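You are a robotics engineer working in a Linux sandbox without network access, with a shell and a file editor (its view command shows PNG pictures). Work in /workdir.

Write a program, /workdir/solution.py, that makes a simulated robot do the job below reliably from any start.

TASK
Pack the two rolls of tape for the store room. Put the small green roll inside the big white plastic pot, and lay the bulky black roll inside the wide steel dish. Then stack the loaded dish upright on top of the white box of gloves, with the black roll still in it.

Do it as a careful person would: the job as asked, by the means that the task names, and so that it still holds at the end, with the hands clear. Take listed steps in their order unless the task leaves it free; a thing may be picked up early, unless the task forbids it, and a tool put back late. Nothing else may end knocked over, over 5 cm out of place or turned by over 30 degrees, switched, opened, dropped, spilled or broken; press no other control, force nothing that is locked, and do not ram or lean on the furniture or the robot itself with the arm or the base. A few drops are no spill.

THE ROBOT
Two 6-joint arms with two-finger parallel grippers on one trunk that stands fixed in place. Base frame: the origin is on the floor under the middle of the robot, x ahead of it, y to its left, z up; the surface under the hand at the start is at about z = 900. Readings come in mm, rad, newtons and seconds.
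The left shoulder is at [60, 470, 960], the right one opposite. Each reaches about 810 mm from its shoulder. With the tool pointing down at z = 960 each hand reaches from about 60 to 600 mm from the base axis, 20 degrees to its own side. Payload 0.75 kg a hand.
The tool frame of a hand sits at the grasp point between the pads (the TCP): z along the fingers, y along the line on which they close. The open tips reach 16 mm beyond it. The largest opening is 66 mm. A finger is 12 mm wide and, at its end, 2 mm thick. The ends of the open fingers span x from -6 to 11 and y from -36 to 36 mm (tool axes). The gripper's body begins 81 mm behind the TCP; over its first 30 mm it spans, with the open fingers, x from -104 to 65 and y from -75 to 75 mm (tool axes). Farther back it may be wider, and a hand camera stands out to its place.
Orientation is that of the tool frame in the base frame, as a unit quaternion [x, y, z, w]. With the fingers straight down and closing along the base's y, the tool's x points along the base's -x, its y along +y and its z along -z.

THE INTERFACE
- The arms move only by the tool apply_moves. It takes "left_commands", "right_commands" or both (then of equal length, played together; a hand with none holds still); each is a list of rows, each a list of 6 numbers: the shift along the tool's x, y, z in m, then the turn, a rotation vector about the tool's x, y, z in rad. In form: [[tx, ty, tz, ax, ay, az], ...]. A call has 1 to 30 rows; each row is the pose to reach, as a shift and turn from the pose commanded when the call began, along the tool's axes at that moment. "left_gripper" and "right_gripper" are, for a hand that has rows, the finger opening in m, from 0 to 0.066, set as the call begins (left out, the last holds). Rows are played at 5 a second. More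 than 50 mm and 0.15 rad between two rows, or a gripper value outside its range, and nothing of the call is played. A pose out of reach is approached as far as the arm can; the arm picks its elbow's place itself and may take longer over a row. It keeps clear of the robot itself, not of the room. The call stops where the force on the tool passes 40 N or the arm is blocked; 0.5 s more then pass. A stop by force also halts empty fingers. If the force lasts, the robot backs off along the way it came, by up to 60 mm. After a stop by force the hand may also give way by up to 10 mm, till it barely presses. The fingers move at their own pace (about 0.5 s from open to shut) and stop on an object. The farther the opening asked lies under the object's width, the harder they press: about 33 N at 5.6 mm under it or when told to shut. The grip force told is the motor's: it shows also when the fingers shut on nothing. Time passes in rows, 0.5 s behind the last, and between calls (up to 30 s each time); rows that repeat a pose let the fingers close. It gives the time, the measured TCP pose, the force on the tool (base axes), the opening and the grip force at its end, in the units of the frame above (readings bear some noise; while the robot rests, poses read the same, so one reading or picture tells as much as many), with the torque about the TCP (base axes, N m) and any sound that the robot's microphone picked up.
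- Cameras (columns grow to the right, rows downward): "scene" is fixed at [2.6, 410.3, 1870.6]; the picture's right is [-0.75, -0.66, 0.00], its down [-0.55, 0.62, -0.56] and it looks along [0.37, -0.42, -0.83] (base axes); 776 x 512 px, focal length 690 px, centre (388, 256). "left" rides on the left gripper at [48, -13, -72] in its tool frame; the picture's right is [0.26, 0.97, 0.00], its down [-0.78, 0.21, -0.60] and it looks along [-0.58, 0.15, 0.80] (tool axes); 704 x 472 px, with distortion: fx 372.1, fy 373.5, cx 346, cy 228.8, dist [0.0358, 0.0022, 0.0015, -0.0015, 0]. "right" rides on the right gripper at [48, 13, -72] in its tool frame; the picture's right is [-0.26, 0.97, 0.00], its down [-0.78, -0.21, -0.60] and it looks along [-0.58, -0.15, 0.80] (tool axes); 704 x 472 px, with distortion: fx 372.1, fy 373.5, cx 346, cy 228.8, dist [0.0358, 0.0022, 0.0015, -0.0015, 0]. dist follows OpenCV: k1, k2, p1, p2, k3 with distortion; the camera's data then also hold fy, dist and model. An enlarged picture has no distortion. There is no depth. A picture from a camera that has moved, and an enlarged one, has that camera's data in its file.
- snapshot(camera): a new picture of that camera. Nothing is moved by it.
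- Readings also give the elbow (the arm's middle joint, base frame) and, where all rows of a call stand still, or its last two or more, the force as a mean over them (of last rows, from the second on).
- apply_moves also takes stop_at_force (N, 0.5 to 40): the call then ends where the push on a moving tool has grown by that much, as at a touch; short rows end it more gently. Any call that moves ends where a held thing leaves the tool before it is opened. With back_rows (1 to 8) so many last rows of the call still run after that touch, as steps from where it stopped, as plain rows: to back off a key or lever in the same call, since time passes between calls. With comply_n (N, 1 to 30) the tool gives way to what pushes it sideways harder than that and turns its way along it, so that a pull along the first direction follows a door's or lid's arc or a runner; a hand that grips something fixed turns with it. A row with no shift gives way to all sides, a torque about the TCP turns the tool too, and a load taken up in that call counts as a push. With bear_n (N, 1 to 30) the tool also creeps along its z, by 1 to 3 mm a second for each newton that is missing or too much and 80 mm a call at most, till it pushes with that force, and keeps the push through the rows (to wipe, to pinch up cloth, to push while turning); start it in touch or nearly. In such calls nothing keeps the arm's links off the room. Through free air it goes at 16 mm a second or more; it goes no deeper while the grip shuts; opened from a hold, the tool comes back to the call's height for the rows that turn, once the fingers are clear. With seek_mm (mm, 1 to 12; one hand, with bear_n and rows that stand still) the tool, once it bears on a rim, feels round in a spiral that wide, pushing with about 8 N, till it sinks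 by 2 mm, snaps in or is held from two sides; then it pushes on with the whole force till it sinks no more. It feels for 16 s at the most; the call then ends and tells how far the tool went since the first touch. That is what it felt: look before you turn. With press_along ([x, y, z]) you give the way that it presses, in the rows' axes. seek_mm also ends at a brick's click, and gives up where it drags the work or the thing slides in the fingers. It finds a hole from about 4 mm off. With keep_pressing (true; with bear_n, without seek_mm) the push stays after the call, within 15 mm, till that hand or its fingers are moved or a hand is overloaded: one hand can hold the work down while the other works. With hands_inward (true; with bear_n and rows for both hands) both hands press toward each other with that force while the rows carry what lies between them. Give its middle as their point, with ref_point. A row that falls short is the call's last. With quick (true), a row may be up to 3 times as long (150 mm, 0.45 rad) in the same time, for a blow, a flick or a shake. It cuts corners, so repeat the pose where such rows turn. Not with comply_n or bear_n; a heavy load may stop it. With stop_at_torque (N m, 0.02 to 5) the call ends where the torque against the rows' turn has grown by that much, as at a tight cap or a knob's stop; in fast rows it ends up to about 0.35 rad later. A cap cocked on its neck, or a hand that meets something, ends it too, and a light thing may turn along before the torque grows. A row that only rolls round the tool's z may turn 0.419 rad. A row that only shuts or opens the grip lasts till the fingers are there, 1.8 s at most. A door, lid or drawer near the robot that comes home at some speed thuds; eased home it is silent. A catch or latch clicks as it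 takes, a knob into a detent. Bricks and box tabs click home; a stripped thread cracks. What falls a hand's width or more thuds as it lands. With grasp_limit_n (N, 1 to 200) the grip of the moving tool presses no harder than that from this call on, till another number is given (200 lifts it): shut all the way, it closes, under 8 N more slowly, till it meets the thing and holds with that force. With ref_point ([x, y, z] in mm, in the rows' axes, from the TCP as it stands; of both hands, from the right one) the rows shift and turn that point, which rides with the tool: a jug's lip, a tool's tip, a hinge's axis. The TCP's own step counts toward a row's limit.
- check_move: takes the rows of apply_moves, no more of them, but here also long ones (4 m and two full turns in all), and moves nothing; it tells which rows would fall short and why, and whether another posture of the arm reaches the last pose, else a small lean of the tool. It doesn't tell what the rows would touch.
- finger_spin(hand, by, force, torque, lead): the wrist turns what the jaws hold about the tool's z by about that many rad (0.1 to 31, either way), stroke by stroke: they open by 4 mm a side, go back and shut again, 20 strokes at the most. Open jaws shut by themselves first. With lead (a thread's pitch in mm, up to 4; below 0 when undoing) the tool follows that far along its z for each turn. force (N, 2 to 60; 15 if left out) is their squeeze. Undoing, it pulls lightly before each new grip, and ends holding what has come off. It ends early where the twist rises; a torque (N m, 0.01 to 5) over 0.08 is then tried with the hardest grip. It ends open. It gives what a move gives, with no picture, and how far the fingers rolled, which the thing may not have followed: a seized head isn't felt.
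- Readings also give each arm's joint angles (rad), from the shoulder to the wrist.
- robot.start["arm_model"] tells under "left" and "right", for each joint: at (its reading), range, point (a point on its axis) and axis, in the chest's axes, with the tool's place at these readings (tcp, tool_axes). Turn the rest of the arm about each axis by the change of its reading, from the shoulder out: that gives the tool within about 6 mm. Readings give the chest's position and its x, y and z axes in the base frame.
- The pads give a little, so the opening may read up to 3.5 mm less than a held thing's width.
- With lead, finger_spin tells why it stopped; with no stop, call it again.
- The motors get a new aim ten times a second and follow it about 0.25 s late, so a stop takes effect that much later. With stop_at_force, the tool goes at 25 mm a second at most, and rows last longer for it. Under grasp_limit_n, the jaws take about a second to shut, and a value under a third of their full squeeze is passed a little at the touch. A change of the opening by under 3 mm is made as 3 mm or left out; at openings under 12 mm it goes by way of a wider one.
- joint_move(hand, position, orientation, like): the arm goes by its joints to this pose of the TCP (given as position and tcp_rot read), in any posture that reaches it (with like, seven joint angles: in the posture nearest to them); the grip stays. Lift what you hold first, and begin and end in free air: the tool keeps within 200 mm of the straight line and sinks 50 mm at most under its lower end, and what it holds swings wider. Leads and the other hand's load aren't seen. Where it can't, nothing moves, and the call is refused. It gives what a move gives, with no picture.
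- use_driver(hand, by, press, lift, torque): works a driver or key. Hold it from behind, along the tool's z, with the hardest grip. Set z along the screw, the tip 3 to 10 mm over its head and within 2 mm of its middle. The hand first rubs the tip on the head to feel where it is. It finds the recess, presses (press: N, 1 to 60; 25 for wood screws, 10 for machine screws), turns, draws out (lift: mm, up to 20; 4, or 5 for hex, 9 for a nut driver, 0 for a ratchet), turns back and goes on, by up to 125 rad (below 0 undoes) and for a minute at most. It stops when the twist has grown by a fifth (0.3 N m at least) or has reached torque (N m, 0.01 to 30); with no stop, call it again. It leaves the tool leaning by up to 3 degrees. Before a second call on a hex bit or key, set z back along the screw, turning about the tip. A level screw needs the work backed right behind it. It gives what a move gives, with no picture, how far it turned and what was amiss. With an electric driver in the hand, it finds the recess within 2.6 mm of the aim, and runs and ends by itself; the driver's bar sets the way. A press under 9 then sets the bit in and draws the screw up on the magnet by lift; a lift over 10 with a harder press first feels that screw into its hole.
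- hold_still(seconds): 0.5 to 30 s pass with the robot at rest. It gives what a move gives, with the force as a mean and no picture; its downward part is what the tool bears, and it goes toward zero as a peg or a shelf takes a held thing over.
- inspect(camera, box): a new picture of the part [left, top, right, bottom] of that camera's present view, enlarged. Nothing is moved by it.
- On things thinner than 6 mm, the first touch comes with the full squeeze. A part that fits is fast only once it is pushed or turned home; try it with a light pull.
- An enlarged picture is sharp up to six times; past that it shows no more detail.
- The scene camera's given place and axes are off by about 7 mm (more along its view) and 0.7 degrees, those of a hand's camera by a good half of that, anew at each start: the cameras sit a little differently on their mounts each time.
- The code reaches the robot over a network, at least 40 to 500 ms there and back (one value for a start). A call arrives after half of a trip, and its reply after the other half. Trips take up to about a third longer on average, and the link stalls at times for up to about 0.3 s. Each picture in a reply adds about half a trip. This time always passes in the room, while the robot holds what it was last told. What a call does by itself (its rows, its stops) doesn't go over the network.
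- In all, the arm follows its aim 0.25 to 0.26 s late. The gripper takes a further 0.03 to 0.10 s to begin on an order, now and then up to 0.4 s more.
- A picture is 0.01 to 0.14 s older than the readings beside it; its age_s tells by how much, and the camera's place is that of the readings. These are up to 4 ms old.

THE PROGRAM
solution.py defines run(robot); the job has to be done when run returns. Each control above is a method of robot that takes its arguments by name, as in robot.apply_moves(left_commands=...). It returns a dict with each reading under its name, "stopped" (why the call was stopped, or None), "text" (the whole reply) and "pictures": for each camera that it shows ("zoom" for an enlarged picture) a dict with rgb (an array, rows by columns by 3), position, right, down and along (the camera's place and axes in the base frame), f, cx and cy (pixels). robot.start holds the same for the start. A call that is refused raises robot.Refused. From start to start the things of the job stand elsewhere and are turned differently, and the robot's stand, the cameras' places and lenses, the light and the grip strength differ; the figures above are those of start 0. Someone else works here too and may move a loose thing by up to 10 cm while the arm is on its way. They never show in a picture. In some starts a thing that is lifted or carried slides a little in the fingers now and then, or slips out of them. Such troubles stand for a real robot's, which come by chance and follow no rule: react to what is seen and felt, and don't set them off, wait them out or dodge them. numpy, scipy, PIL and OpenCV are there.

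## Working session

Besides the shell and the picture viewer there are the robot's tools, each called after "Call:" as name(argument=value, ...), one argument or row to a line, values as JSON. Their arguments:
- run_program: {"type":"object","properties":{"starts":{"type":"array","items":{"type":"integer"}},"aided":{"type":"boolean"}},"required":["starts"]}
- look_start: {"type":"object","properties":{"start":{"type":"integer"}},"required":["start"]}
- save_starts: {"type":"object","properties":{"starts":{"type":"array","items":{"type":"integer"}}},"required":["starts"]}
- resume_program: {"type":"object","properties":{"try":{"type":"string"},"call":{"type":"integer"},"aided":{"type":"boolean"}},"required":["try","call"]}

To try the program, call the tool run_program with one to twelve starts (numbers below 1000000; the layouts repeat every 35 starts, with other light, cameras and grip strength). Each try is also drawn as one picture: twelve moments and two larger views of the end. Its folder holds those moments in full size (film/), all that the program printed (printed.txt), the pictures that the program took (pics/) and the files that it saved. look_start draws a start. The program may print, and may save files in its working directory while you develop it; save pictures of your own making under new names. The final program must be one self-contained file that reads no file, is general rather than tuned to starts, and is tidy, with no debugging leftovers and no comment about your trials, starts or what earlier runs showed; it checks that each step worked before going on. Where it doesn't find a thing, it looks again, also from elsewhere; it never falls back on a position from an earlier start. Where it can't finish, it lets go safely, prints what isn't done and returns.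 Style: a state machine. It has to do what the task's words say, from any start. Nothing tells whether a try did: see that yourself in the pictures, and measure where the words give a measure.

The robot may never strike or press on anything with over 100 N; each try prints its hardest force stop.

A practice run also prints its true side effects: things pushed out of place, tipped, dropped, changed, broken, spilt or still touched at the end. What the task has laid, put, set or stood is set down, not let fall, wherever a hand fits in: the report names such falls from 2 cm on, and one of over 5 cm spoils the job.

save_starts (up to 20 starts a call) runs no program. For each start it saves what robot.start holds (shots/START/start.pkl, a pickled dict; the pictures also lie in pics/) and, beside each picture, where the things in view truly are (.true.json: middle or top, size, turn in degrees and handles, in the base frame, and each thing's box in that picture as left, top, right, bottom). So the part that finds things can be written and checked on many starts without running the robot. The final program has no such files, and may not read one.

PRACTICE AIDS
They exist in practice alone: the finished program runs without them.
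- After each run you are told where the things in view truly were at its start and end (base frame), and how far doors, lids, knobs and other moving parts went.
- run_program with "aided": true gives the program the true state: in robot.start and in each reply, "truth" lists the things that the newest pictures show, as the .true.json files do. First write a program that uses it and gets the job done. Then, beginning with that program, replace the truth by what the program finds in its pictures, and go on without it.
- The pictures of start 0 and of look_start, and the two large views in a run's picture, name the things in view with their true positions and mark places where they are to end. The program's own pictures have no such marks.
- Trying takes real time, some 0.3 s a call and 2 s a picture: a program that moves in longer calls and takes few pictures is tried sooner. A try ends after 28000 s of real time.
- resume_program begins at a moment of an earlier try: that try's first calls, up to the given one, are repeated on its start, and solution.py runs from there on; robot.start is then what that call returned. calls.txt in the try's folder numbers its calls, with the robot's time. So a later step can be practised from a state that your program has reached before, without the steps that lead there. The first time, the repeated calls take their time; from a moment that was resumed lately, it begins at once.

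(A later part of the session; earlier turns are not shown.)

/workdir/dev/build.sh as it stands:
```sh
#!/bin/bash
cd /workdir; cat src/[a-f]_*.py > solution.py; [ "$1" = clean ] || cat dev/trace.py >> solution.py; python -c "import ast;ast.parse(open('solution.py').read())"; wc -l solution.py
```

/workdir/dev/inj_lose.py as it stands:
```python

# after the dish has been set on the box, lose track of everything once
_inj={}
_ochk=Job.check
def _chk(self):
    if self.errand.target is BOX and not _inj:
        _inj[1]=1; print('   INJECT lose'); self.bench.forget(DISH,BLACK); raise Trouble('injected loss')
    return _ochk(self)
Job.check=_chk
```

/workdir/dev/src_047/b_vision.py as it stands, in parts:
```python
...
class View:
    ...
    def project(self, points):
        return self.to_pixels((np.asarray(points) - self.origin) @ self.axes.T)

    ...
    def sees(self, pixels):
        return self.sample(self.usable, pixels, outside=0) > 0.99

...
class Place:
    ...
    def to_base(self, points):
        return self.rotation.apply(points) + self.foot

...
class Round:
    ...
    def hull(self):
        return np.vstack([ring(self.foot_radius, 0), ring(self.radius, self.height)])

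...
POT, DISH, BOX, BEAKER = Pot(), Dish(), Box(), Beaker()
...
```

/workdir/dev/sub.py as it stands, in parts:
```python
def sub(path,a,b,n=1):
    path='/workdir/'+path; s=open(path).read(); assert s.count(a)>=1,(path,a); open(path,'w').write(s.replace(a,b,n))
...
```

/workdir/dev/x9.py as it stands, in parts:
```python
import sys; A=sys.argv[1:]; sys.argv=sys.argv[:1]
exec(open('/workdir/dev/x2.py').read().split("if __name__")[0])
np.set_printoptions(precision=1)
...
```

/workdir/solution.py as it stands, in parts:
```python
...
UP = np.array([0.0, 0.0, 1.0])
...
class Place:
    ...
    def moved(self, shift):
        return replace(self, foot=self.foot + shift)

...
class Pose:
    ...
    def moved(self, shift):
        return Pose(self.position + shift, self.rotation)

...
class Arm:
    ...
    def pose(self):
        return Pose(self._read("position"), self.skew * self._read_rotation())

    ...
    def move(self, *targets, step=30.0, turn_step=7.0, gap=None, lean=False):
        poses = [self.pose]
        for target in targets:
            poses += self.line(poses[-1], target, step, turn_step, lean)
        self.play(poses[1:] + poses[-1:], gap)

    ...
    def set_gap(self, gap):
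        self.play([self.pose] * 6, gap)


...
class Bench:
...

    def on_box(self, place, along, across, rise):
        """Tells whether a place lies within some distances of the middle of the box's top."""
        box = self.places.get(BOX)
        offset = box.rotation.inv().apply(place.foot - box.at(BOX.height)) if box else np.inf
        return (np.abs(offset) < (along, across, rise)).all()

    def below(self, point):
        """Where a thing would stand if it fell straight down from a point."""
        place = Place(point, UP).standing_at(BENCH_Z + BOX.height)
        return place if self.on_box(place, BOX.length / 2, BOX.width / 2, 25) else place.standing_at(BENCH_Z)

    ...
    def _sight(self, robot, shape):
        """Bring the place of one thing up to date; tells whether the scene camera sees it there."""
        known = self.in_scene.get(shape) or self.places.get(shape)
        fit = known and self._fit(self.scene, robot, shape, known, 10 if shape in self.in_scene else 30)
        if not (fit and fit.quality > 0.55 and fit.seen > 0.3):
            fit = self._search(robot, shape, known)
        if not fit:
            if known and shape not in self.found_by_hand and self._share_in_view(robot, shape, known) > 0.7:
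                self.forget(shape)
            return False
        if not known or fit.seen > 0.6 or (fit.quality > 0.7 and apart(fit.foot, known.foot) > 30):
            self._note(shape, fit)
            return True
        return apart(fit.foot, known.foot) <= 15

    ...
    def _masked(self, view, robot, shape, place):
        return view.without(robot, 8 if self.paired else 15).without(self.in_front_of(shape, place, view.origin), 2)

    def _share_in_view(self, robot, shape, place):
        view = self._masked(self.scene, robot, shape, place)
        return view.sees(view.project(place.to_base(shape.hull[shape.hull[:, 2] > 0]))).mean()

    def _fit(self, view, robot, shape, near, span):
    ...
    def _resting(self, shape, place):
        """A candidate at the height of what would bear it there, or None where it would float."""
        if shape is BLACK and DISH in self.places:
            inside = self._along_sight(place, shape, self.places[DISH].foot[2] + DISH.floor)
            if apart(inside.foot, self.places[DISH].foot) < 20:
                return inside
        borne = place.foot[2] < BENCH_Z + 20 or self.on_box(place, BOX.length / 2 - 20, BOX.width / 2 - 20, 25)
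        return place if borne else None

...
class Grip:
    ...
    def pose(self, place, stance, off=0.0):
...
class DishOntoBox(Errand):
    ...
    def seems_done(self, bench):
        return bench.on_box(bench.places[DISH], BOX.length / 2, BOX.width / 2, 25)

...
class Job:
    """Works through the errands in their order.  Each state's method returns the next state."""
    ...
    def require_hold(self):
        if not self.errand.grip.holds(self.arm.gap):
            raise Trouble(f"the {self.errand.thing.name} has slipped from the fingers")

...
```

```bash
cd /workdir && sed -n '/INJECT/,$p' runs/049_start20011/trace.txt | cut -c1-200 | head -70; echo; grep -n "INJECT" -B12 runs/049_start20011/trace.txt | cut -c1-200; ls runs/049_start20011/pics | tail -30
```

```text
   INJECT lose
While stacking the loaded dish on the box of gloves: injected loss.
[161] t268 RECOVER dish right 
   gap 21.3 grip 0 [ 473.3  -66.2 1035. ]
[164] t275 SURVEY dish right 
   scene black roll [576.3 -33.6 966. ] tilt0.0 q0.80 o0.80 s1.00  TRUE [553.0, -33.0] z980.0 t0
   [167] search box of gloves none
   glass [[558.3 188.4  37.  995. ]] [550.0, 200.0, 947.0]
[167] t279 SEARCH dish right 
   [169] hand box of gloves [487.2 192.3 913.5] tilt2.4 q0.18 o0.64 s0.29 near [456. 212. 900.]  TRUE [552.0, -18.0] z900.0 t0
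   [169] hand box of gloves [497.  188.2 908.4] tilt3.3 q0.18 o0.64 s0.30 near [518. 194. 900.]  TRUE [552.0, -18.0] z900.0 t0
   [169] hand box of gloves [591.2 128.2 923.5] tilt3.5 q0.13 o0.43 s0.18 near [614. 128. 900.]  TRUE [552.0, -18.0] z900.0 t0
   [171] hand box of gloves [ 698.8 -158.6  886.4] tilt3.0 q0.13 o0.36 s0.13 near [ 706. -158.  900.]  TRUE [552.0, -18.0] z900.0 t0
   [171] hand box of gloves [556.3 472.1 900.2] tilt3.3 q0.15 o0.46 s0.18 near [578. 480. 900.]  TRUE [552.0, -18.0] z900.0 t0
   [171] hand box of gloves [563.8 -13.2 895.7] tilt0.9 q0.85 o0.88 s0.30 near [554. -12. 900.]  TRUE [552.0, -18.0] z900.0 t0
   [173] hand box of gloves [554.7 -22.9 896.1] tilt1.8 q0.66 o0.81 s0.49 near [566.5  -9.5 896.8]  TRUE [552.0, -18.0] z900.0 t0
   [175] hand box of gloves [ 556.6 -326.3  906. ] tilt4.4 q0.17 o0.49 s0.26 near [ 560. -334.  900.]  TRUE [552.0, -18.0] z900.0 t0
   [175] hand box of gloves [554.5 -13.4 893.7] tilt0.9 q0.76 o0.80 s0.40 near [548. -12. 900.]  TRUE [552.0, -18.0] z900.0 t0
   [175] hand box of gloves [ 576.9 -367.8  875.6] tilt2.8 q0.19 o0.49 s0.29 near [ 572. -402.  900.]  TRUE [552.0, -18.0] z900.0 t0
   [177] hand box of gloves [555.6 -20.6 895. ] tilt0.7 q0.79 o0.92 s0.45 near [558.  -16.4 898. ]  TRUE [552.0, -18.0] z900.0 t0
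   [179] hand box of gloves [545.6  96.8 917.4] tilt3.1 q0.19 o0.42 s0.18 near [548.  86. 900.]  TRUE [552.0, -18.0] z900.0 t0
   [179] hand box of gloves [545.4 153.7 888.9] tilt2.9 q0.23 o0.41 s0.34 near [542. 158. 900.]  TRUE [552.0, -18.0] z900.0 t0
   [179] hand box of gloves [549.4 148.9 885.4] tilt4.6 q0.24 o0.43 s0.33 near [530. 128. 900.]  TRUE [552.0, -18.0] z900.0 t0
   [181] hand box of gloves [680.5 501.  910.4] tilt3.3 q0.46 o0.59 s0.65 near [676. 494. 900.]  TRUE [552.0, -18.0] z900.0 t0
   [181] hand box of gloves [700.1 500.4 899.5] tilt2.8 q0.20 o0.28 s0.65 near [706. 492. 900.]  TRUE [552.0, -18.0] z900.0 t0
   [181] hand box of gloves [689.1 441.3 882.4] tilt3.7 q0.10 o0.43 s0.86 near [688. 432. 900.]  TRUE [552.0, -18.0] z900.0 t0
   [183] hand box of gloves [707.2 277.2 891.8] tilt3.0 q0.31 o0.52 s0.54 near [706. 280. 900.]  TRUE [552.0, -18.0] z900.0 t0
   [183] hand box of gloves [ 686.  -262.2  898.8] tilt3.9 q0.22 o0.31 s0.40 near [ 706. -244.  900.]  TRUE [552.0, -18.0] z900.0 t0
   [183] hand box of gloves [ 794.2 -247.6  881.3] tilt2.7 q0.29 o0.36 s0.74 near [ 766. -226.  900.]  TRUE [552.0, -18.0] z900.0 t0
   [186] hand box of gloves [732.7 -19.5 884.3] tilt3.5 q0.16 o0.46 s0.24 near [748. -12. 900.]  TRUE [552.0, -18.0] z900.0 t0
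   [186] hand box of gloves [590.4 -43.1 875.7] tilt3.0 q0.10 o0.32 s0.14 near [596. -42. 900.]  TRUE [552.0, -18.0] z900.0 t0
   [186] hand box of gloves [766.6 -45.6 909.7] tilt2.0 q0.15 o0.45 s0.19 near [772. -36. 900.]  TRUE [552.0, -18.0] z900.0 t0
   [188] hand box of gloves [ 694.1 -495.7  882.9] tilt2.8 q0.22 o0.47 s0.24 near [ 676. -488.  900.]  TRUE [552.0, -18.0] z900.0 t0
   [188] hand box of gloves [ 558.8 -450.9  884.9] tilt3.0 q0.16 o0.30 s0.20 near [ 542. -444.  900.]  TRUE [552.0, -18.0] z900.0 t0
   [188] hand box of gloves [ 630.1 -519.   893. ] tilt2.5 q0.19 o0.32 s0.16 near [ 602. -492.  900.]  TRUE [552.0, -18.0] z900.0 t0
   [190] hand box of gloves [ 750.9 -311.9  883.5] tilt2.3 q0.59 o0.60 s0.50 near [ 772. -310.  900.]  TRUE [552.0, -18.0] z900.0 t0
   [190] hand box of gloves [750.1 462.9 893. ] tilt1.1 q0.15 o0.35 s0.65 near [742. 450. 900.]  TRUE [552.0, -18.0] z900.0 t0
   [190] hand box of gloves [786.2 352.8 896.4] tilt5.4 q0.20 o0.30 s0.39 near [760. 378. 900.]  TRUE [552.0, -18.0] z900.0 t0
   [192] hand box of gloves [550.5 -60.  918.7] tilt3.8 q0.20 o0.34 s0.10 near [560. -48. 900.]  TRUE [552.0, -18.0] z900.0 t0
   [192] hand box of gloves [ 698.3 -144.1  913.5] tilt1.9 q0.18 o0.62 s0.31 near [ 712. -140.  900.]  TRUE [552.0, -18.0] z900.0 t0
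   [192] hand box of gloves [ 596.4 -596.6  886.6] tilt2.9 q0.27 o0.74 s0.21 near [ 590. -590.  900.]  TRUE [552.0, -18.0] z900.0 t0
   [194] hand box of gloves [760.3   3.9 934.8] tilt4.2 q0.13 o0.30 s0.48 near [772. -36. 900.]  TRUE [552.0, -18.0] z900.0 t0
   [194] hand box of gloves [752.4 -87.9 933.4] tilt6.7 q0.25 o0.83 s0.47 near [766. -72. 900.]  TRUE [552.0, -18.0] z900.0 t0
   [194] hand box of gloves [ 778.4 -371.4  891. ] tilt1.8 q0.11 o0.43 s0.99 near [ 766. -390.  900.]  TRUE [552.0, -18.0] z900.0 t0
   [196] hand box of gloves [757.2 133.9 898.5] tilt6.4 q0.14 o0.33 s0.65 near [760. 140. 900.]  TRUE [552.0, -18.0] z900.0 t0
   [196] hand box of gloves [ 710.1 -359.4  908. ] tilt3.0 q0.22 o0.52 s0.22 near [ 694. -352.  900.]  TRUE [552.0, -18.0] z900.0 t0
   [196] hand box of gloves [ 731.9 -294.1  898.2] tilt3.3 q0.20 o0.35 s0.43 near [ 736. -292.  900.]  TRUE [552.0, -18.0] z900.0 t0
While stacking the loaded dish on the box of gloves: a thing is nowhere to be seen.
[197] t524 RECOVER dish right 
[198] t526 SURVEY dish right 
   [199] search box of gloves none
   glass [[558.3 188.3  37.  995. ]] [550.0, 200.0, 947.0]
[199] t526 SEARCH dish right 
   [201] hand box of gloves [486.4 192.1 913.9] tilt3.0 q0.16 o0.60 s0.29 near [456. 212. 900.]  TRUE [552.0, -18.0] z900.0 t0
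   [201] hand box of gloves [603.7 128.2 916.1] tilt2.0 q0.13 o0.43 s0.20 near [628. 128. 900.]  TRUE [552.0, -18.0] z900.0 t0
   [201] hand box of gloves [511.8 186.8 908.7] tilt2.5 q0.18 o0.66 s0.32 near [530. 188. 900.]  TRUE [552.0, -18.0] z900.0 t0
   [203] hand box of gloves [ 693.7 -141.2  899.6] tilt0.3 q0.09 o0.28 s0.11 near [ 706. -152.  900.]  TRUE [552.0, -18.0] z900.0 t0
   [203] hand box of gloves [ 736.  -196.2  886.3] tilt3.0 q0.15 o0.42 s0.12 near [ 724. -182.  900.]  TRUE [552.0, -18.0] z900.0 t0
   [203] hand box of gloves [556.8 470.  899.7] tilt0.6 q0.16 o0.49 s0.17 near [566. 474. 900.]  TRUE [552.0, -18.0] z900.0 t0
   [205] hand box of gloves [ 494.2 -346.9  891.9] tilt0.5 q0.08 o0.28 s0.31 near [ 488. -334.  900.]  TRUE [552.0, -18.0] z900.0 t0
   [205] hand box of gloves [ 575.4 -481.   899.8] tilt0.0 q0.17 o0.48 s0.21 near [ 566. -474.  900.]  TRUE [552.0, -18.0] z900.0 t0
   [205] hand box of gloves [553.7  -6.6 903.3] tilt3.8 q0.78 o0.79 s0.40 near [548. -12. 900.]  TRUE [552.0, -18.0] z900.0 t0
   [207] hand box of gloves [556.2 -19.9 892.2] tilt1.5 q0.76 o0.87 s0.45 near [540.2 -21.2 901.4]  TRUE [552.0, -18.0] z900.0 t0
   [209] hand box of gloves [553.7  84.8 882.7] tilt3.0 q0.26 o0.50 s0.13 near [548.  98. 900.]  TRUE [552.0, -18.0] z900.0 t0
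   [209] hand box of gloves [540.9 154.  906.6] tilt3.3 q0.26 o0.49 s0.34 near [536. 158. 900.]  TRUE [552.0, -18.0] z900.0 t0
   [209] hand box of gloves [526.2 133.4 905.4] tilt1.7 q0.22 o0.45 s0.29 near [530. 128. 900.]  TRUE [552.0, -18.0] z900.0 t0
   [211] hand box of gloves [667.  491.9 919.8] tilt8.0 q0.50 o0.50 s0.67 near [676. 500. 900.]  TRUE [552.0, -18.0] z900.0 t0
   [211] hand box of gloves [692.8 487.4 899. ] tilt7.8 q0.47 o0.60 s0.68 near [700. 492. 900.]  TRUE [552.0, -18.0] z900.0 t0
   [211] hand box of gloves [691.  442.  882.2] tilt3.8 q0.11 o0.42 s0.88 near [688. 432. 900.]  TRUE [552.0, -18.0] z900.0 t0
   [213] hand box of gloves [703.2 277.9 896. ] tilt2.5 q0.31 o0.53 s0.51 near [706. 280. 900.]  TRUE [552.0, -18.0] z900.0 t0

86-   gap 2.4 grip 33 [ 250.1 -210.1  926.8]
87-   hold gap 2.5 [ 247.1 -213.9  950.4]  TRUE [310.0, -183.0] z918.0 t3  TRUE [552.0, -18.0] z900.0 t0
88-[135] t238 CARRY dish right Stance(azimuth=195, side=-1, pitch=24)
89-   glance [ 12.5 -21.7   0. ]
90-   hold gap 2.5 [ 501.1  -84.3 1040.8]  TRUE [564.0, -55.0] z1008.0 t6  TRUE [552.0, -18.0] z900.0 t0
91-[140] t247 AIM dish right 
92-   [141] confirm box of gloves [556.9 -22.5 894.7] tilt0.7 q0.40 o0.60 s0.15 aim [555.5 -28.4 896. ] 28  TRUE [552.0, -18.0] z900.0 t0
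93-   hold gap 2.5 [ 489.2  -66.3 1035.9]  TRUE [552.0, -36.0] z1003.0 t6  TRUE [552.0, -18.0] z900.0 t0
94-[144] t252 SET_DOWN dish right Stance(azimuth=195, side=-1, pitch=24)
95-   feel True 1027:0.3/-14(1001,t4) 1020:0.4/-12(985,t1) 1014:2.4/-8(980,t1) 1009:-0.3/-9(971,t2) 1005:1.6/-2(969,t1) 1002:1.6/4(967,t1) 999:2.1/12(967,t1) xy [1.1 0.9]
96-   hold gap 2.4 [ 488.8  -63.5 1000.9]  TRUE [553.0, -33.0] z964.0 t2  TRUE [552.0, -18.0] z900.0 t0
97-   gap 15.3 grip 0 [ 488.2  -62.6 1001. ]
98:   INJECT lose
267_scene.json
267_scene.png
269_left.json
269_left.png
271_left.json
271_left.png
274_left.json
274_left.png
276_left.json
276_left.png
278_left.json
278_left.png
281_left.json
281_left.png
283_left.json
283_left.png
286_right.json
286_right.png
289_right.json
289_right.png
291_right.json
291_right.png
293_right.json
293_right.png
296_right.json
296_right.png
298_right.json
298_right.png
301_scene.json
301_scene.png
```

```bash
cd /workdir && ls runs/049_start20011/pics | grep -v json | sed -n 20,70p | tr '\n' ' '; cat src/b_vision.py | sed -n 1,330p
```

```text
041_scene.png 042_scene.png 043_left.png 046_scene.png 047_left.png 049_scene.png 067_scene.png 073_left.png 076_scene.png 079_right.png 080_scene.png 082_right.png 083_scene.png 086_right.png 089_right.png 097_scene.png 098_right.png 099_scene.png 100_right.png 102_scene.png 103_right.png 104_right.png 106_scene.png 121_scene.png 127_right.png 129_scene.png 131_right.png 132_scene.png 136_right.png 137_scene.png 138_zoom.png 143_right.png 150_right.png 158_scene.png 159_scene.png 160_right.png 163_scene.png 164_right.png 166_scene.png 169_scene.png 171_scene.png 173_scene.png 175_scene.png 177_scene.png 179_scene.png 181_scene.png 182_scene.png 190_scene.png 191_zoom.png 193_left.png 196_left.png 
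# ---------------------------------------------------------------------------------- pictures

class View:
    """One picture with its camera model and the colour channels derived from it."""

    def __init__(self, picture, white=None):
        self.rgb = np.asarray(picture["rgb"], np.float32)
        self.origin = np.array(picture["position"], float)
        self.axes = np.array([picture["right"], picture["down"], picture["along"]], float)
        self.focal = np.array([picture["f"], picture.get("fy", picture["f"])])
        self.centre = np.array([picture["cx"], picture["cy"]])
        self.dist = np.array(picture.get("dist", np.zeros(5)), float)
        self.usable = np.ones(self.rgb.shape[:2], np.float32)
        self.white = self._bench_colour() if white is None else white
        self.credit_for_hidden = 0.6
        self._tensors = {}

    def _bench_colour(self):
        pixels = self.rgb[::4, ::4].reshape(-1, 3)
        grey = pixels.mean(axis=1)
        low, high = np.percentile(grey, [62, 92])
        return np.median(pixels[(grey >= max(low, 0.6 * high)) & (grey <= high)], axis=0) + 1.0

    @cached_property
    def channels(self):
        """Brightness and colour relative to the bench, for edges."""
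        return self._mix(cv2.GaussianBlur(self.rgb, (0, 0), 0.6) / self.white.astype(np.float32))

    @cached_property
    def tones(self):
        """The same as logarithms, for the colour of surfaces in light or shade."""
        smooth = cv2.GaussianBlur(self.rgb, (0, 0), 0.7) / self.white.astype(np.float32)
        return self._mix(np.log((smooth + 0.12) / 1.12))

    @staticmethod
    def _mix(image):
        r, g, b = cv2.split(image)
        return {"light": (r + g + b) / 3, "green": g - (r + b) / 2, "warm": r - b}

    def project(self, points):
        return self.to_pixels((np.asarray(points) - self.origin) @ self.axes.T)

    def to_pixels(self, local):
        depth = np.maximum(local[..., 2], 1.0)
        x, y = local[..., 0] / depth, local[..., 1] / depth
        if self.dist.any():
            k1, k2, p1, p2, k3 = self.dist
            r = np.minimum(x * x + y * y, 4.0)
            gain = 1 + r * (k1 + r * (k2 + r * k3))
            x, y = (x * gain + 2 * p1 * x * y + p2 * (r + 2 * x * x),
                    y * gain + 2 * p2 * x * y + p1 * (r + 2 * y * y))
        return np.stack([x, y], axis=-1) * self.focal + self.centre

    def scale_at(self, point):
        """Pixels for each mm."""
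        return self.focal[0] / max((point - self.origin) @ self.axes[2], 20.0)

    def sample(self, image, pixels, outside=None):
        flat = np.clip(pixels, -1e4, 1e4).reshape(-1, 2).astype(np.float32)
        count = len(flat)
        flat = np.resize(flat, (-(-count // 512), 512, 2))
        border = cv2.BORDER_REPLICATE if outside is None else cv2.BORDER_CONSTANT
        values = cv2.remap(image, flat, None, cv2.INTER_LINEAR, borderMode=border, borderValue=outside or 0)
        return values.reshape(-1)[:count].reshape(pixels.shape[:-1])

    def sees(self, pixels):
        return self.sample(self.usable, pixels, outside=0) > 0.99

    def without(self, solids, margin):
        """The view with the outlines of convex solids, widened by a margin in mm, marked as unusable."""
        view = copy(self)
        view.usable, view._tensors = self.usable.copy(), {}
        for solid in solids:
            local = (solid - self.origin) @ self.axes.T
            local = local[local[:, 2] > 4]
            if len(local) > 2:
                hull = cv2.convexHull(np.clip(self.to_pixels(local), -5000, 5000).round().astype(np.int32))
                width = margin * self.focal[0] / max(local[:, 2].max(), 60.0)
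                cv2.fillConvexPoly(view.usable, hull, 0.0)
                cv2.polylines(view.usable, [hull], True, 0.0, 2 * int(width) + 1)
        return view

    def edge_directions(self, blur):
        """Two images that hold the doubled direction of the local edge, near 1 long on a clear edge."""
        blur = round(blur, 1)
        if blur not in self._tensors:
            xx = yy = xy = 0
            for image in self.tones.values():
                image = cv2.GaussianBlur(image, (0, 0), 0.3 + 0.3 * blur)
                gx = cv2.Sobel(image, cv2.CV_32F, 1, 0, scale=0.125)
                gy = cv2.Sobel(image, cv2.CV_32F, 0, 1, scale=0.125)
                xx, yy, xy = xx + gx * gx, yy + gy * gy, xy + gx * gy
            xx, yy, xy = (cv2.GaussianBlur(m * self.usable, (0, 0), blur) for m in (xx, yy, xy))
            total = xx + yy + (0.012 / np.sqrt(blur)) ** 2
            self._tensors[blur] = ((xx - yy) / total, 2 * xy / total)
        return self._tensors[blur]

    def find_edges(self, pixels, normals, channel, sign, reach):
        """Offsets along the normals to the clearest edge nearby, and its contrast."""
        steps = np.arange(-reach - 1, reach + 1.01, 0.5)
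        line = pixels[:, None] + steps[:, None] * normals[:, None]
        along = np.stack([-normals[:, 1], normals[:, 0]], axis=-1)[:, None]
        values = sum(self.sample(self.channels[channel], line + k * along) for k in (-1, 0, 1)) / 3
        rise = values[:, 4:] - values[:, :-4]
        rise = np.abs(rise) if sign == 0 else rise * sign
        free = self.sees(line)
        rise = np.where(free[:, 4:] & free[:, :-4], rise, 0.0)
        steps = steps[2:-2]
        peak = np.zeros_like(rise, bool)
        peak[:, 1:-1] = (rise[:, 1:-1] >= rise[:, :-2]) & (rise[:, 1:-1] > rise[:, 2:])
        merit = np.where(peak, np.sqrt(np.maximum(rise, 0)), 0) * np.exp(-0.7 * (steps / reach) ** 2)
        best = np.clip(merit.argmax(axis=1), 1, len(steps) - 2)
        rows = np.arange(len(pixels))
        before, top, after = (rise[rows, best + k] for k in (-1, 0, 1))
        shift = np.clip(0.25 * (after - before) / np.maximum(2 * top - before - after, 1e-6), -0.25, 0.25)
        return steps[best] + shift, np.where(merit.max(axis=1) > 0, top, 0.0)


# ------------------------------------------------------------------------------------ shapes

@dataclass(frozen=True)
class Edge:
    """Points on one visible edge of a thing, and the way a channel changes along their normals."""
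    points: np.ndarray
    tangents: np.ndarray
    normals: np.ndarray
    channel: str
    sign: int


@dataclass(frozen=True)
class Patch:
    """Points on a surface; at a share of them a channel has to lie between two bounds."""
    points: np.ndarray
    channel: str
    low: float
    high: float
    share: float = 0.8


@dataclass(frozen=True)
class Place:
    """Where a thing is: the middle of its underside, its upward axis and its turn about that.

    A place from a picture also tells the share of the thing's edges in view (seen), the share of
    those that were found (outline), and that share weighted by the match of its colours (quality).
    """
    foot: np.ndarray
    up: np.ndarray
    turn: float = 0.0
    seen: float = 1.0
    outline: float = 0.0
    quality: float = 0.0

    @property
    def rotation(self):
        return turn_onto(UP, self.up) * yaw(self.turn)

    @property
    def tilt(self):
        return angle_between(self.up, UP)

    def at(self, height):
        return self.foot + height * self.up

    def to_base(self, points):
        return self.rotation.apply(points) + self.foot

    def moved(self, shift):
        return replace(self, foot=self.foot + shift)

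    def standing_at(self, height):
        return self.moved((height - self.foot[2]) * UP)

    def swung(self, turn, about):
        return replace(self, foot=about + turn.apply(self.foot - about), up=turn.apply(self.up))


SPOKES = heading(np.arange(0.0, 360.0, 5.0))


def circle(radius, height, channel, sign, keep=slice(None)):
    spokes = SPOKES[keep]
    return Edge(radius * spokes + height * UP, np.cross(UP, spokes), spokes, channel, sign)


def segment(a, b, normal, channel, sign, count):
    a, b = np.array(a, float), np.array(b, float)
    points = a + np.linspace(0.08, 0.92, count)[:, None] * (b - a)
    return Edge(points, np.tile(unit(b - a), (count, 1)), np.tile(normal, (count, 1)), channel, sign)


def ring(radius, height):
    return radius * SPOKES[::3] + height * UP


def flanks(eye, low, high, channel, sign, count):
    """The two straight outlines of a cone between the (radius, height) pairs low and high."""
    slope = (high[0] - low[0]) / (high[1] - low[1])
    cosine = (low[0] + slope * (eye[2] - low[1])) / max(np.hypot(eye[0], eye[1]), 1e-6)
    if abs(cosine) > 0.9:
        return []
    spokes = heading(bearing(eye) + np.degrees(np.arccos(cosine)) * np.array([-1, 1]))
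    return [segment(low[0] * s + low[1] * UP, high[0] * s + high[1] * UP, s, channel, sign, count) for s in spokes]


def through_opening(eye, radius, height, opening, top):
    """Which points of a circle inside a vessel can be seen through its opening."""
    points = radius * SPOKES + height * UP
    crossing = points + (eye - points) * (top - height) / max(eye[2] - height, 1.0)
    return np.hypot(crossing[:, 0], crossing[:, 1]) < opening


class Round:
    """A thing that looks the same however it is turned about its axis."""
    turns = turn_play = (0.0,)

    @cached_property
    def hull(self):
        return np.vstack([ring(self.foot_radius, 0), ring(self.radius, self.height)])

    @cached_property
    def columns(self):
        """Upright cylinders that cover the thing, as x, y, radius and height."""
        return np.array([[0, 0, self.radius, self.height]], float)


class Roll(Round):
    def __init__(self, name, radius, core, bore, height, core_edge, outline, face):
        self.name, self.radius, self.core, self.bore, self.height = name, radius, core, bore, height
        self.core_edge, self.outline, self.face = core_edge, outline, face
        self.foot_radius = radius

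    @cached_property
    def sectors(self):
        """Convex pieces that cover the wall and leave the bore free."""
        corners = list(product((self.bore, self.radius), (0, self.height)))
        return [np.vstack([radius * heading(start + np.array([0, 15, 30])) + height * UP for radius, height in corners])
                for start in range(0, 360, 30)]

    def edges(self, eye):
        facing = SPOKES @ eye - self.radius
        return [circle(self.core, self.height, *self.core_edge),
                circle(self.bore, self.height, "light", 0),
                circle(self.radius, self.height, *self.outline, facing < 0),
                circle(self.radius, 0, *self.outline, facing > 0),
                *flanks(eye, (self.radius, 0), (self.radius, self.height), *self.outline, 5)]

    def patches(self, eye):
        inner_wall = SPOKES[SPOKES @ eye < 0.4 * np.hypot(eye[0], eye[1])][::2]
        core = (self.bore + 0.6) * inner_wall + self.height * UP
        return [Patch(ring((self.core + self.radius) / 2, self.height), *self.face),
                Patch(core, "warm", 0.10, 9)]


class RollFace(Roll):
    """A roll of which only the upper face shows, as in the dish or in the hand."""

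    def edges(self, eye):
        return super().edges(eye)[:2]


class Pot(Round):
    name = "pot"
    radius, height, floor, foot_radius = 62.0, 130.0, 4.0, 54.0

    def edges(self, eye):
        slope = (self.radius - self.foot_radius) / self.height
        facing = SPOKES @ eye - self.foot_radius - slope * eye[2]
        return [circle(self.radius - 2, self.height, "light", 1),
                circle(self.radius, self.height, "light", 0),
                circle(self.foot_radius, 2, "light", -1, facing > 0),
                *flanks(eye, (self.foot_radius, 0), (self.radius - 1, self.height), "light", 0, 10)]

    def patches(self, eye):
        points = np.vstack([ring(54, self.height), ring(35, self.height)])
        return [Patch(points, "light", -0.9, 9), Patch(points, "warm", -0.10, 0.10)]


class Dish(Round):
    name = "dish"
    radius, height, floor, floor_radius, foot_radius = 74.6, 42.0, 14.0, 62.9, 62.0

    def edges(self, eye):
        inside = through_opening(eye, self.floor_radius, self.floor, self.radius - 6, self.height)
        return [circle(self.radius, self.height - 1, "light", 0),
                circle(self.floor_radius, self.floor, "light", 0, inside)]

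    def patches(self, eye):
        points = ring(68, self.height)
        return [Patch(points, "light", -9, -0.08), Patch(points, "warm", -0.15, 0.22)]


class Beaker(Round):
    """No part of the job, but a tall obstacle of clear glass, of which little shows but its dark rim."""
    name = "beaker"
    radius, height, foot_radius = 37.0, 95.0, 35.0

    def edges(self, eye):
        return [circle(35.8, self.height - 1, "light", 1), circle(33.6, self.height - 1, "light", -1),
                *flanks(eye, (34.5, 0), (34.5, self.height), "light", 0, 8)]

    def patches(self, eye):
        points = np.vstack([ring(29, self.height), ring(15, self.height), ring(42, self.height)])
        return [Patch(points, "light", -0.5, 9, 0.7), Patch(points, "warm", -0.12, 0.12, 0.7)]


class Box:
    """White, with blue print and a light blue band on its top and a dark strip round its foot."""
    name = "box of gloves"
    length, width, height = 213.0, 120.0, 66.0
    radius = 60.0
    turns, turn_play = np.arange(0.0, 360.0, 5.0), (-4.0, 0.0, 4.0)
    hull = np.array([(x, y, z) for x in (-107, 107) for y in (-61, 61) for z in (0, 66)], float)
    columns = np.array([(x, y, 33, 66) for x in (-81, -27, 27, 81) for y in (-33, 33)], float)

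    def _row(self, y, half=100.0, count=14):
        return np.array([(x, y, self.height) for x in np.linspace(-half, half, count)])

    def _sides_facing(self, eye):
        return [y for y in (-self.width / 2, self.width / 2) if eye[1] * np.sign(y) > 0.25 * eye[2]]

    def edges(self, eye):
        x, y, z = self.length / 2, self.width / 2, self.height
        across, along = np.array([0.0, 1, 0]), np.array([1.0, 0, 0])
        lines = [(y - 2.5, "light", -1), (-35.5, "light", 1), (-y, "warm", -1)]
        return ([segment((-x, at, z), (x, at, z), across, channel, sign, 24) for at, channel, sign in lines]
                + [segment((s * x, -y, z), (s * x, y, z), s * along, "light", 0, 14) for s in (-1, 1)]
                + [segment((s * x, -y, z), (s * x, -37, z), s * along, "warm", 1, 5) for s in (-1, 1)]
```

```bash
cd /workdir && cat > /tmp/e1.py <<'EOF'
import sys; sys.path.insert(0,'/workdir/dev')
from sub import *
sub(B,'''    def on_box(self, place, along, across, rise):
''','''    def on_box(self, place, along=BOX.length / 2, across=BOX.width / 2, rise=25):
''')
sub(B,'''self.on_box(place, BOX.length / 2, BOX.width / 2, 25) else''','''self.on_box(place) else''')
sub(B,'''self.on_box(place, BOX.length / 2 - 20, BOX.width / 2 - 20, 25)''','''self.on_box(place, BOX.length / 2 - 20, BOX.width / 2 - 20)''')
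sub(P,'''bench.on_box(bench.places[DISH], BOX.length / 2, BOX.width / 2, 25)''','''bench.on_box(bench.places[DISH])''')
sub(B,'''            if known and shape not in self.found_by_hand and self._share_in_view(robot, shape, known) > 0.7:
''','''            if known and self._should_show(robot, shape, known):
''')
sub(B,'''    def _share_in_view(self, robot, shape, place):
        view = self._masked(self.scene, robot, shape, place)
        return view.sees(view.project(place.to_base(shape.hull[shape.hull[:, 2] > 0]))).mean()
''','''    def _should_show(self, robot, shape, place):
        """Tells whether the scene camera would see a thing that has stayed in its place."""
        if shape in self.found_by_hand or (shape is BOX and any(map(self.on_box, self.places.values()))):
            return False
        view = self._masked(self.scene, robot, shape, place)
        return view.sees(view.project(place.to_base(shape.hull[shape.hull[:, 2] > 0]))).mean() > 0.7
''')
EOF
python /tmp/e1.py && grep -n "_share_in_view" -r src dev/*.py; dev/build.sh && cat dev/inj_lose.py >> solution.py; sed -n 330,585p src/b_vision.py
```

```text
2120 solution.py
                + [segment((s * x, -y, z), (s * x, -37, z), s * along, "warm", 1, 5) for s in (-1, 1)]
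                + [segment((s * 85, -13, z), (s * 85, 0, z), s * along, "warm", 1, 5) for s in (-1, 1)]
                + [segment((-x, at, 7), (x, at, 7), UP, "light", 1, 16) for at in self._sides_facing(eye)])

    def patches(self, eye):
        blank = np.vstack([self._row(-28.0), self._row(33.0), self._row(10.0, count=10)])
        margins = np.vstack([self._row(y, half, count=2) for y in (-9, -1) for half in (92, 99)])
        return [Patch(np.vstack([self._row(-44.0, count=6), self._row(-55.0, count=7)]), "warm", -9, -0.07),
                Patch(self._row(-5.0, 82.0, count=19), "warm", -9, -0.15, 0.45),
                Patch(blank, "warm", -0.17, 0.08), Patch(blank, "light", -0.35, 9),
                Patch(margins, "warm", -0.17, 0.08, 0.9)]


GREEN = Roll("green roll", 31.0, 20.5, 17.3, 19.0, ("green", 1), ("green", -1), ("green", 0.16, 9))
BLACK_LOOKS = ("black roll", 57.5, 41.0, 38.0, 48.0, ("warm", -1), ("light", 1), ("light", -9, -0.55))
BLACK, BLACK_FACE = Roll(*BLACK_LOOKS), RollFace(*BLACK_LOOKS)
POT, DISH, BOX, BEAKER = Pot(), Dish(), Box(), Beaker()


# ----------------------------------------------------------------------------------- fitting

def in_picture(view, place, points, tangents, normals):
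    """Pixels of edge points and their unit normals in the picture."""
    rotation = place.rotation
    world = rotation.apply(points) + place.foot
    pixels = view.project(world)
    along = unit(view.project(world + 0.5 * rotation.apply(tangents)) - pixels + 1e-9)
    across = np.stack([along[:, 1], -along[:, 0]], axis=-1)
    outward = view.project(world + 0.5 * rotation.apply(normals)) - pixels
    return pixels, across * np.where((across * outward).sum(axis=1) < 0, -1, 1)[:, None]


def visible_edges(view, shape, place):
    eye = place.rotation.inv().apply(view.origin - place.foot)
    return [edge for edge in shape.edges(eye) if len(edge.points)]


def colour_match(view, shape, place, shifts):
    """For each shift of the thing, how well the colours of its surfaces agree, from 0 to 1."""
    rotation = place.rotation
    match = np.ones(len(shifts))
    for patch in shape.patches(rotation.inv().apply(view.origin - place.foot)):
        likely = match > 0.1
        if not likely.any():
            break
        pixels = view.project(rotation.apply(patch.points) + place.foot + shifts[likely, None])
        values = view.sample(view.tones[patch.channel], pixels)
        agree = np.clip(np.minimum(values - patch.low, patch.high - values) / 0.08 + 0.5, 0, 1)
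        seen = view.sees(pixels)
        agreeing = (agree * seen).sum(axis=1) / patch.share + view.credit_for_hidden
        match[likely] *= np.minimum(agreeing / (seen.sum(axis=1) + 1), 1)
    return match


def search(view, shape, near, span, step, turns=None):
    """Try a grid of level shifts round a place; gives (score, place) for the best of each turn."""
    line = np.arange(-span, span + step / 2, step)
    shifts = np.stack([*np.meshgrid(line, line), np.zeros((len(line), len(line)))], axis=-1).reshape(-1, 3)
    cosines, sines = view.edge_directions(float(np.clip(0.55 * step * view.scale_at(near.foot), 1.0, 5.0)))
    results = []
    for turn in [near.turn] if turns is None else turns:
        place = replace(near, turn=turn)
        colour = colour_match(view, shape, place, shifts)
        likely = colour > max(0.4 * colour.max(), 0.15)
        if not likely.any():
            continue
        edges = visible_edges(view, shape, place)
        points, tangents, normals = (np.vstack([getattr(e, part)[::2] for e in edges])
                                     for part in ("points", "tangents", "normals"))
        _, n = in_picture(view, place, points, tangents, normals)
        pixels = view.project(place.rotation.apply(points) + place.foot + shifts[likely, None])
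        agree = (view.sample(cosines, pixels) * (n[:, 0] ** 2 - n[:, 1] ** 2)
                 + view.sample(sines, pixels) * 2 * n[:, 0] * n[:, 1])
        seen = view.sees(pixels)
        score = (agree * seen).sum(axis=1) / (0.7 * seen.sum(axis=1) + 0.3 * len(points)) * colour[likely]
        results.append((score.max(), replace(place, foot=place.foot + shifts[likely][score.argmax()])))
    return results


def refine(view, shape, start, height_play, tilt_play, reach=5.0):
    """Fit the thing's edges to the picture; height and tilt are held near the start by their play."""
    pivot = start.at(shape.height)
    base = start.rotation

    def place_of(x):
        rotation = Rot.from_rotvec([x[3], x[4], 0], degrees=True) * base
        up = rotation.apply(UP)
        return Place(pivot + x[:3] - shape.height * up, up, start.turn + x[5])

    plays = np.array([100, 100, height_play, tilt_play, tilt_play, 30 if shape is BOX else 1e-2])
    scale = view.scale_at(pivot)
    slack = max(0.35 * scale, 0.7)
    x = np.zeros(6)
    for share in (1.0, 0.7, 0.45, 0.3, 0.2):
        place = place_of(x)
        points, targets, normals, weights, seen = [], [], [], [], []
        for edge in visible_edges(view, shape, place):
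            pixels, n = in_picture(view, place, edge.points, edge.tangents, edge.normals)
            offset, contrast = view.find_edges(pixels, n, edge.channel, edge.sign, max(share * reach * scale, 2.0))
            points.append(edge.points)
            targets.append(pixels + offset[:, None] * n)
            normals.append(n)
            seen.append(view.sees(pixels))
            weights.append(np.clip(contrast / 0.02 - 0.3, 0, 1) * seen[-1])
        points, targets, normals, weights, seen = map(np.concatenate, (points, targets, normals, weights, seen))

        def misses(x):
            trial = place_of(x)
            return ((view.project(trial.rotation.apply(points) + trial.foot) - targets) * normals).sum(axis=1)

        for _ in range(4):
            miss = misses(x)
            slopes = np.stack([(misses(x + 0.01 * e) - miss) / 0.01 for e in np.eye(6)], axis=-1)
            trust = weights / (1 + (miss / (slack * (1 + 3 * share ** 2))) ** 2) / (3 * slack) ** 2
            x = x - np.linalg.solve(slopes.T @ (slopes * trust[:, None]) + np.diag(plays ** -2.0),
                                    slopes.T @ (trust * miss) + x / plays ** 2)
    place = place_of(x)
    outline = (weights * (np.abs(misses(x)) < 1.5 * slack)).sum() / max(seen.sum(), 30)
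    colour = colour_match(view, shape, place, np.zeros((1, 3)))[0]
    return replace(place, seen=seen.mean(), outline=outline, quality=outline * colour)


def locate(view, shape, near, span, height_play=6.0, tilt_play=3.0, turns=None):
    """The best fit of a thing within a span of where it is expected, or None."""
    step = float(np.clip(span / 14, 2.0, 4.0))
    found = sorted(search(view, shape, near, span, step, turns), key=lambda result: -result[0])
    fits = [refine(view, shape, place, height_play, tilt_play) for _, place in found[:2]]
    return max(fits, key=lambda place: place.quality, default=None)


def survey(view, shape, height=BENCH_Z):
    """Candidates for a thing anywhere on the reachable part of the bench, the best first."""
    found = []
    for x in (280, 420, 560, 700):
        for y in range(-560, 561, 140):
            near = Place(np.array([x, y, height], float), UP)
            found += search(view, shape, near, 72, 6.0 if shape is BOX else 3.0, shape.turns)
    best = []
    for _, place in sorted(found, key=lambda result: -result[0]):
        if len(best) < 3 and all(apart(place.foot, other.foot) > 25 for other in best):
            best.append(place)
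    return best


def clutter(view, front):
    """Columns beyond a front line where the picture leaves room for something to stand, as no bare bench shows."""
    light = cv2.GaussianBlur(view.tones["light"], (0, 0), 0.8)
    slope = np.hypot(cv2.Sobel(light, cv2.CV_32F, 1, 0), cv2.Sobel(light, cv2.CV_32F, 0, 1)) / 8
    tinted = np.maximum(np.abs(view.tones["green"]), np.abs(view.tones["warm"])) > 0.12
    busy = (((slope > 0.022) | tinted | (light < -0.6)) & (view.usable > 0)).astype(np.uint8)
    size = int(60 * view.scale_at(np.array([500.0, 0.0, BENCH_Z]))) | 1
    busy = cv2.morphologyEx(busy, cv2.MORPH_CLOSE, cv2.getStructuringElement(cv2.MORPH_ELLIPSE, (size, size)))
    cells = np.stack(np.meshgrid(np.arange(front, 850, 14.0), np.arange(-700, 700, 14.0),
                                 BENCH_Z + np.arange(10, 131, 10.0), indexing="ij"), axis=-1)
    covered = view.sample(busy * view.usable, view.project(cells), outside=0) > 0.5
    heights = 10 * np.logical_and.accumulate(covered, axis=2).sum(axis=2).astype(np.uint8)
    heights = cv2.morphologyEx(heights, cv2.MORPH_OPEN, np.ones((3, 3), np.uint8))
    keep = heights >= 40
    return np.column_stack([cells[keep][:, 0, :2], np.full(keep.sum(), 10.0), BENCH_Z + heights[keep]])


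def room(points, columns):
    """For each point its distance from the nearest of some upright cylinders; below 0 inside one."""
    beside = apart(points[:, None], columns) - columns[:, 2]
    above = points[:, None, 2] - columns[:, 3]
    outside = np.hypot(np.maximum(beside, 0), np.maximum(above, 0))
    return (outside + np.minimum(np.maximum(beside, above), 0)).min(axis=1, initial=500.0)


# ---------------------------------------------------------------------- the hand in its camera

def finger_point(side, gap, x, y, z):
    """A point of one finger in the tool frame; y counts outward from the inner face of its tip."""
    return np.array([x, side * (gap / 2 + y), z])


def finger_outline(gap):
    """Points and directions on the straight outlines of both fingers, and the side each belongs to."""
    ridges = [((8.2, 2.8, 16), (13.6, 13.5, -10), 12), ((-0.5, 0, 16), (7.3, 0, 16), 6),
              ((-14.5, 3.5, -21), (-1.4, 0, 16), 12)]
    points, directions, sides = [], [], []
    for side in (-1, 1):
        for a, b, count in ridges:
            edge = segment(finger_point(side, gap, *a), finger_point(side, gap, *b), UP, "light", 1, count)
            points.append(edge.points)
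            directions.append(edge.tangents)
            sides += [side] * count
    return np.vstack(points), np.vstack(directions), np.array(sides)


def finger_solids(gap):
    """Convex pieces that cover the fingers."""
    levels = [(16, -1.4, 8.2, 0, 2.8), (-30, -17.8, 17.8, 4.3, 23), (-38, -21, 23, 5, 27),
              (-47, -24, 28.5, 6, 28), (-56, -26, 26, 6.5, 28)]
    return [np.array([finger_point(side, gap, x, y, z) for z, x0, x1, y0, y1 in levels[k:k + 2]
                      for x in np.linspace(x0, x1, 4) for y in (y0, y1)])
            for side in (-1, 1) for k in range(len(levels) - 1)]


class HandCamera:
    """A hand's camera, whose place and roll on its mount are measured from the fingers that it sees."""

    def __init__(self, side):
        origin = np.array([48.3, -12.9 * side, -72.0])
        axes = np.array([[0.256 * side, 0.9667, 0], [-0.7755, 0.2054 * side, -0.597], [-0.5772, 0.1527 * side, 0.8023]])
        self.origin, self.axes = self.nominal = origin, axes
        self.quality, self.brightest, self.white = 0.3, 0, None

    @property
    def measured(self):
        return self.quality > 0.8

    def _mounted(self, error):
        """The origin and the axes for an error of three shifts and a roll."""
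        origin, axes = self.nominal
        return origin + error[:3], yaw(error[3]).as_matrix() @ axes

    def calibrate(self, picture):
        """The open fingers are dark, so they stand out in the brightest that each pixel has shown so far."""
        self.brightest = np.maximum(self.brightest, picture["rgb"])
        view = View({**picture, "rgb": self.brightest})
        points, directions, sides = finger_outline(OPEN)
        error = np.zeros(4)

        def pixels_of(error, points=points):
            origin, axes = self._mounted(error)
            return view.to_pixels((points - origin) @ axes.T)

        for reach in (45, 25, 12, 5, 3):
            pixels = pixels_of(error)
            along = unit(pixels_of(error, points + directions) - pixels)
            normals = sides[:, None] * np.stack([along[:, 1], -along[:, 0]], axis=-1)
            offset, contrast = view.find_edges(pixels, normals, "light", 1, reach)
            targets, clear = pixels + offset[:, None] * normals, contrast > 0.1

            def misses(error):
                return np.r_[((pixels_of(error) - targets) * normals).sum(axis=1) * clear, error / (6, 6, 6, 0.6)]

            error = least_squares(misses, error, loss="cauchy", f_scale=max(reach / 6, 1)).x
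        good = clear & (np.abs(misses(error)[:-4]) < 1.2)
        quality = min(good[sides == side].mean() for side in (-1, 1))
        if quality > self.quality and np.linalg.norm(error[:3]) < 15 and abs(error[3]) < 1.2:
            (self.origin, self.axes), self.quality = self._mounted(error), quality

    def view(self, picture, position, rotation, gap):
        """A picture seen from a pose of the hand.  Shut fingers hide too much of the bench to judge its colour."""
        wide_open = gap > OPEN - 0.6
        if wide_open and self.quality < 0.95:
            self.calibrate(picture)
        view = View(picture, None if wide_open else self.white)
        self.white = view.white
        view.origin = position + rotation.apply(self.origin)
        view.axes = rotation.apply(self.axes)
        fingers = [position + rotation.apply(solid) for solid in finger_solids(gap)]
        return view.without(fingers, 1.0 if self.measured else 5.0)
```

Call:
run_program(
  starts=[20011,20027],
  aided=true,
)

```text
start 20011: the program ran to its end; ended at 479 s after 267 calls; force stops 0; side effects: none; picture: runs/050_start20011/film.png
truly, at the start (base frame, mm): insulating tape middle [399.0, 147.0, 909.0], turned 138.0 degrees; waste water pot middle [385.0, 20.0, 965.0], turned 4.0 degrees; duct tape middle [379.0, -448.0, 924.0], turned 53.0 degrees; parts dish top [313.0, -179.0, 914.0], turned 133.0 degrees; steel parts dish middle [313.0, -179.0, 921.0], turned 133.0 degrees; box of nitrile gloves middle [552.0, -18.0, 933.0], turned -75.0 degrees; spare jar middle [430.0, 650.0, 939.0], turned -90.0 degrees; weighing dish middle [530.0, 415.0, 912.0], turned -90.0 degrees; salt pot middle [570.0, 310.0, 930.0], turned -90.0 degrees; stirring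 spoon middle [590.0, 560.0, 907.0], turned -83.0 degrees; ink pad middle [350.0, 800.0, 908.0], turned -90.0 degrees; beaker middle [550.0, 200.0, 947.0], turned -90.0 degrees; memory card middle [530.0, -380.0, 902.0], turned -78.0 degrees
truly, at the end (base frame, mm): insulating tape middle [402.0, 19.0, 913.0], turned 171.0 degrees; waste water pot middle [384.0, 21.0, 965.0], turned 4.0 degrees; duct tape middle [549.0, -19.0, 1004.0], turned 108.0 degrees; parts dish top [550.0, -22.0, 980.0], turned 146.0 degrees; steel parts dish middle [550.0, -22.0, 987.0], turned 146.0 degrees; box of nitrile gloves middle [549.0, -18.0, 933.0], turned -76.0 degrees; absolute filter middle [545.0, -560.0, 950.0], turned -86.0 degrees; spare jar middle [430.0, 650.0, 939.0], turned -90.0 degrees; clogged filter middle [570.0, -470.0, 950.0], turned -77.0 degrees; memory card middle [530.0, -380.0, 902.0], turned -78.0 degrees; weighing dish middle [530.0, 415.0, 912.0], turned -90.0 degrees; coarse filter middle [565.0, -655.0, 950.0], turned -99.0 degrees; salt pot middle [570.0, 310.0, 930.0], turned -90.0 degrees; stirring spoon middle [590.0, 560.0, 907.0], turned -83.0 degrees; memory card middle [620.0, -365.0, 902.0], turned -107.0 degrees; ink pad middle [350.0, 800.0, 908.0], turned -90.0 degrees
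truly, parts that move: top drawer slides from 0 (shut) to 475 (open) mm: 0 at the start, 0 to 0 on the way, 0 at the end; cleaner spray trigger turns from 0 (shut) to 20 (open) degrees: -0 at the start, -0 to -0 on the way, -0 at the end; lab balance tare button slides from 0 (shut) to 2 (open) mm: -0 at the start, -0 to -0 on the way, -0 at the end; fan speed dial turns from -120 (shut) to 120 (open) degrees: -120 at the start, -120 to -120 on the way, -120 at the end; generator switch turns from -12 (shut) to 12 (open) degrees: -12 at the start, -12 to -12 on the way, -12 at the end; second drawer slides from 0 (shut) to 475 (open) mm: 0 at the start, 0 to 0 on the way, 0 at the end; fan switch turns from -12 (shut) to 12 (open) degrees: -12 at the start, -12 to -12 on the way, -12 at the end; generator head turns from 0 (shut) to 100 (open) degrees: -0 at the start, -0 to -0 on the way, -0 at the end
While putting the green roll inside the pot: the green roll is no longer under the hand.
While stacking the loaded dish on the box of gloves: the box of gloves is not seen under the hand.
While stacking the loaded dish on the box of gloves: injected loss.
All done.

start 20027: the program ran to its end; ended at 358 s after 210 calls; force stops 0; side effects: none; picture: runs/050_start20027/film.png
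truly, at the start (base frame, mm): insulating tape middle [408.0, 299.0, 909.0], turned 132.0 degrees; waste water pot middle [376.0, 159.0, 965.0], turned 154.0 degrees; duct tape middle [398.0, -273.0, 924.0], turned 166.0 degrees; steel parts dish middle [357.0, -79.0, 921.0], turned 34.0 degrees; box of nitrile gloves middle [540.0, 70.0, 933.0], turned -90.0 degrees; coarse filter middle [565.0, -455.0, 950.0], turned -99.0 degrees; beaker middle [550.0, 400.0, 947.0], turned -90.0 degrees; absolute filter middle [545.0, -360.0, 950.0], turned -86.0 degrees; salt pot middle [570.0, 510.0, 930.0], turned -90.0 degrees; weighing dish middle [530.0, 615.0, 912.0], turned -90.0 degrees; clogged filter middle [570.0, -270.0, 950.0], turned -77.0 degrees; memory card middle [530.0, -180.0, 902.0], turned -78.0 degrees; flask of salt water middle [690.0, 390.0, 972.0], turned -90.0 degrees
truly, at the end (base frame, mm): waste water pot middle [376.0, 159.0, 965.0], turned 154.0 degrees; duct tape middle [530.0, 69.0, 1004.0], turned 179.0 degrees; steel parts dish middle [530.0, 73.0, 987.0], turned 18.0 degrees; box of nitrile gloves middle [541.0, 69.0, 933.0], turned -90.0 degrees; beaker middle [550.0, 400.0, 947.0], turned -90.0 degrees; salt pot middle [570.0, 510.0, 930.0], turned -90.0 degrees; weighing dish middle [530.0, 615.0, 912.0], turned -90.0 degrees; flask of salt water middle [690.0, 390.0, 972.0], turned -90.0 degrees
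truly, parts that move: generator switch turns from -12 (shut) to 12 (open) degrees: -12 at the start, -12 to -12 on the way, -12 at the end; generator head turns from 0 (shut) to 100 (open) degrees: -0 at the start, -0 to -0 on the way, -0 at the end; cleaner spray trigger turns from 0 (shut) to 20 (open) degrees: -0 at the start, -0 to -0 on the way, -0 at the end; fan switch turns from -12 (shut) to 12 (open) degrees: -12 at the start, -12 to -12 on the way, -12 at the end; top drawer slides from 0 (shut) to 475 (open) mm: 0 at the start, 0 to 0 on the way, 0 at the end; fan speed dial turns from -120 (shut) to 120 (open) degrees: -120 at the start, -120 to -120 on the way, -120 at the end; second drawer slides from 0 (shut) to 475 (open) mm: 0 at the start, 0 to 0 on the way, 0 at the end
While stacking the loaded dish on the box of gloves: injected loss.
All done.
```

```bash
cd /workdir && cat > dev/inj_dish.py <<'EOF'

# let the dish go just after it was lifted, once
_inj={}
_ocar=Job.carry
def _car(self):
    if self.errand.thing is DISH and not _inj:
        _inj[1]=1; print('   INJECT dish drop')
        self.arm.move(self.arm.pose.moved(np.array([15.,20,-8])),step=6.0)
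        self.arm.set_gap(20.0); self.arm.move(self.arm.pose.moved(30*UP),step=8.0); self.arm.set_gap(0.0)
        self.require_hold()
    return _ocar(self)
Job.carry=_car
EOF
dev/build.sh && cat dev/inj_dish.py >> solution.py
```

```text
2120 solution.py
```

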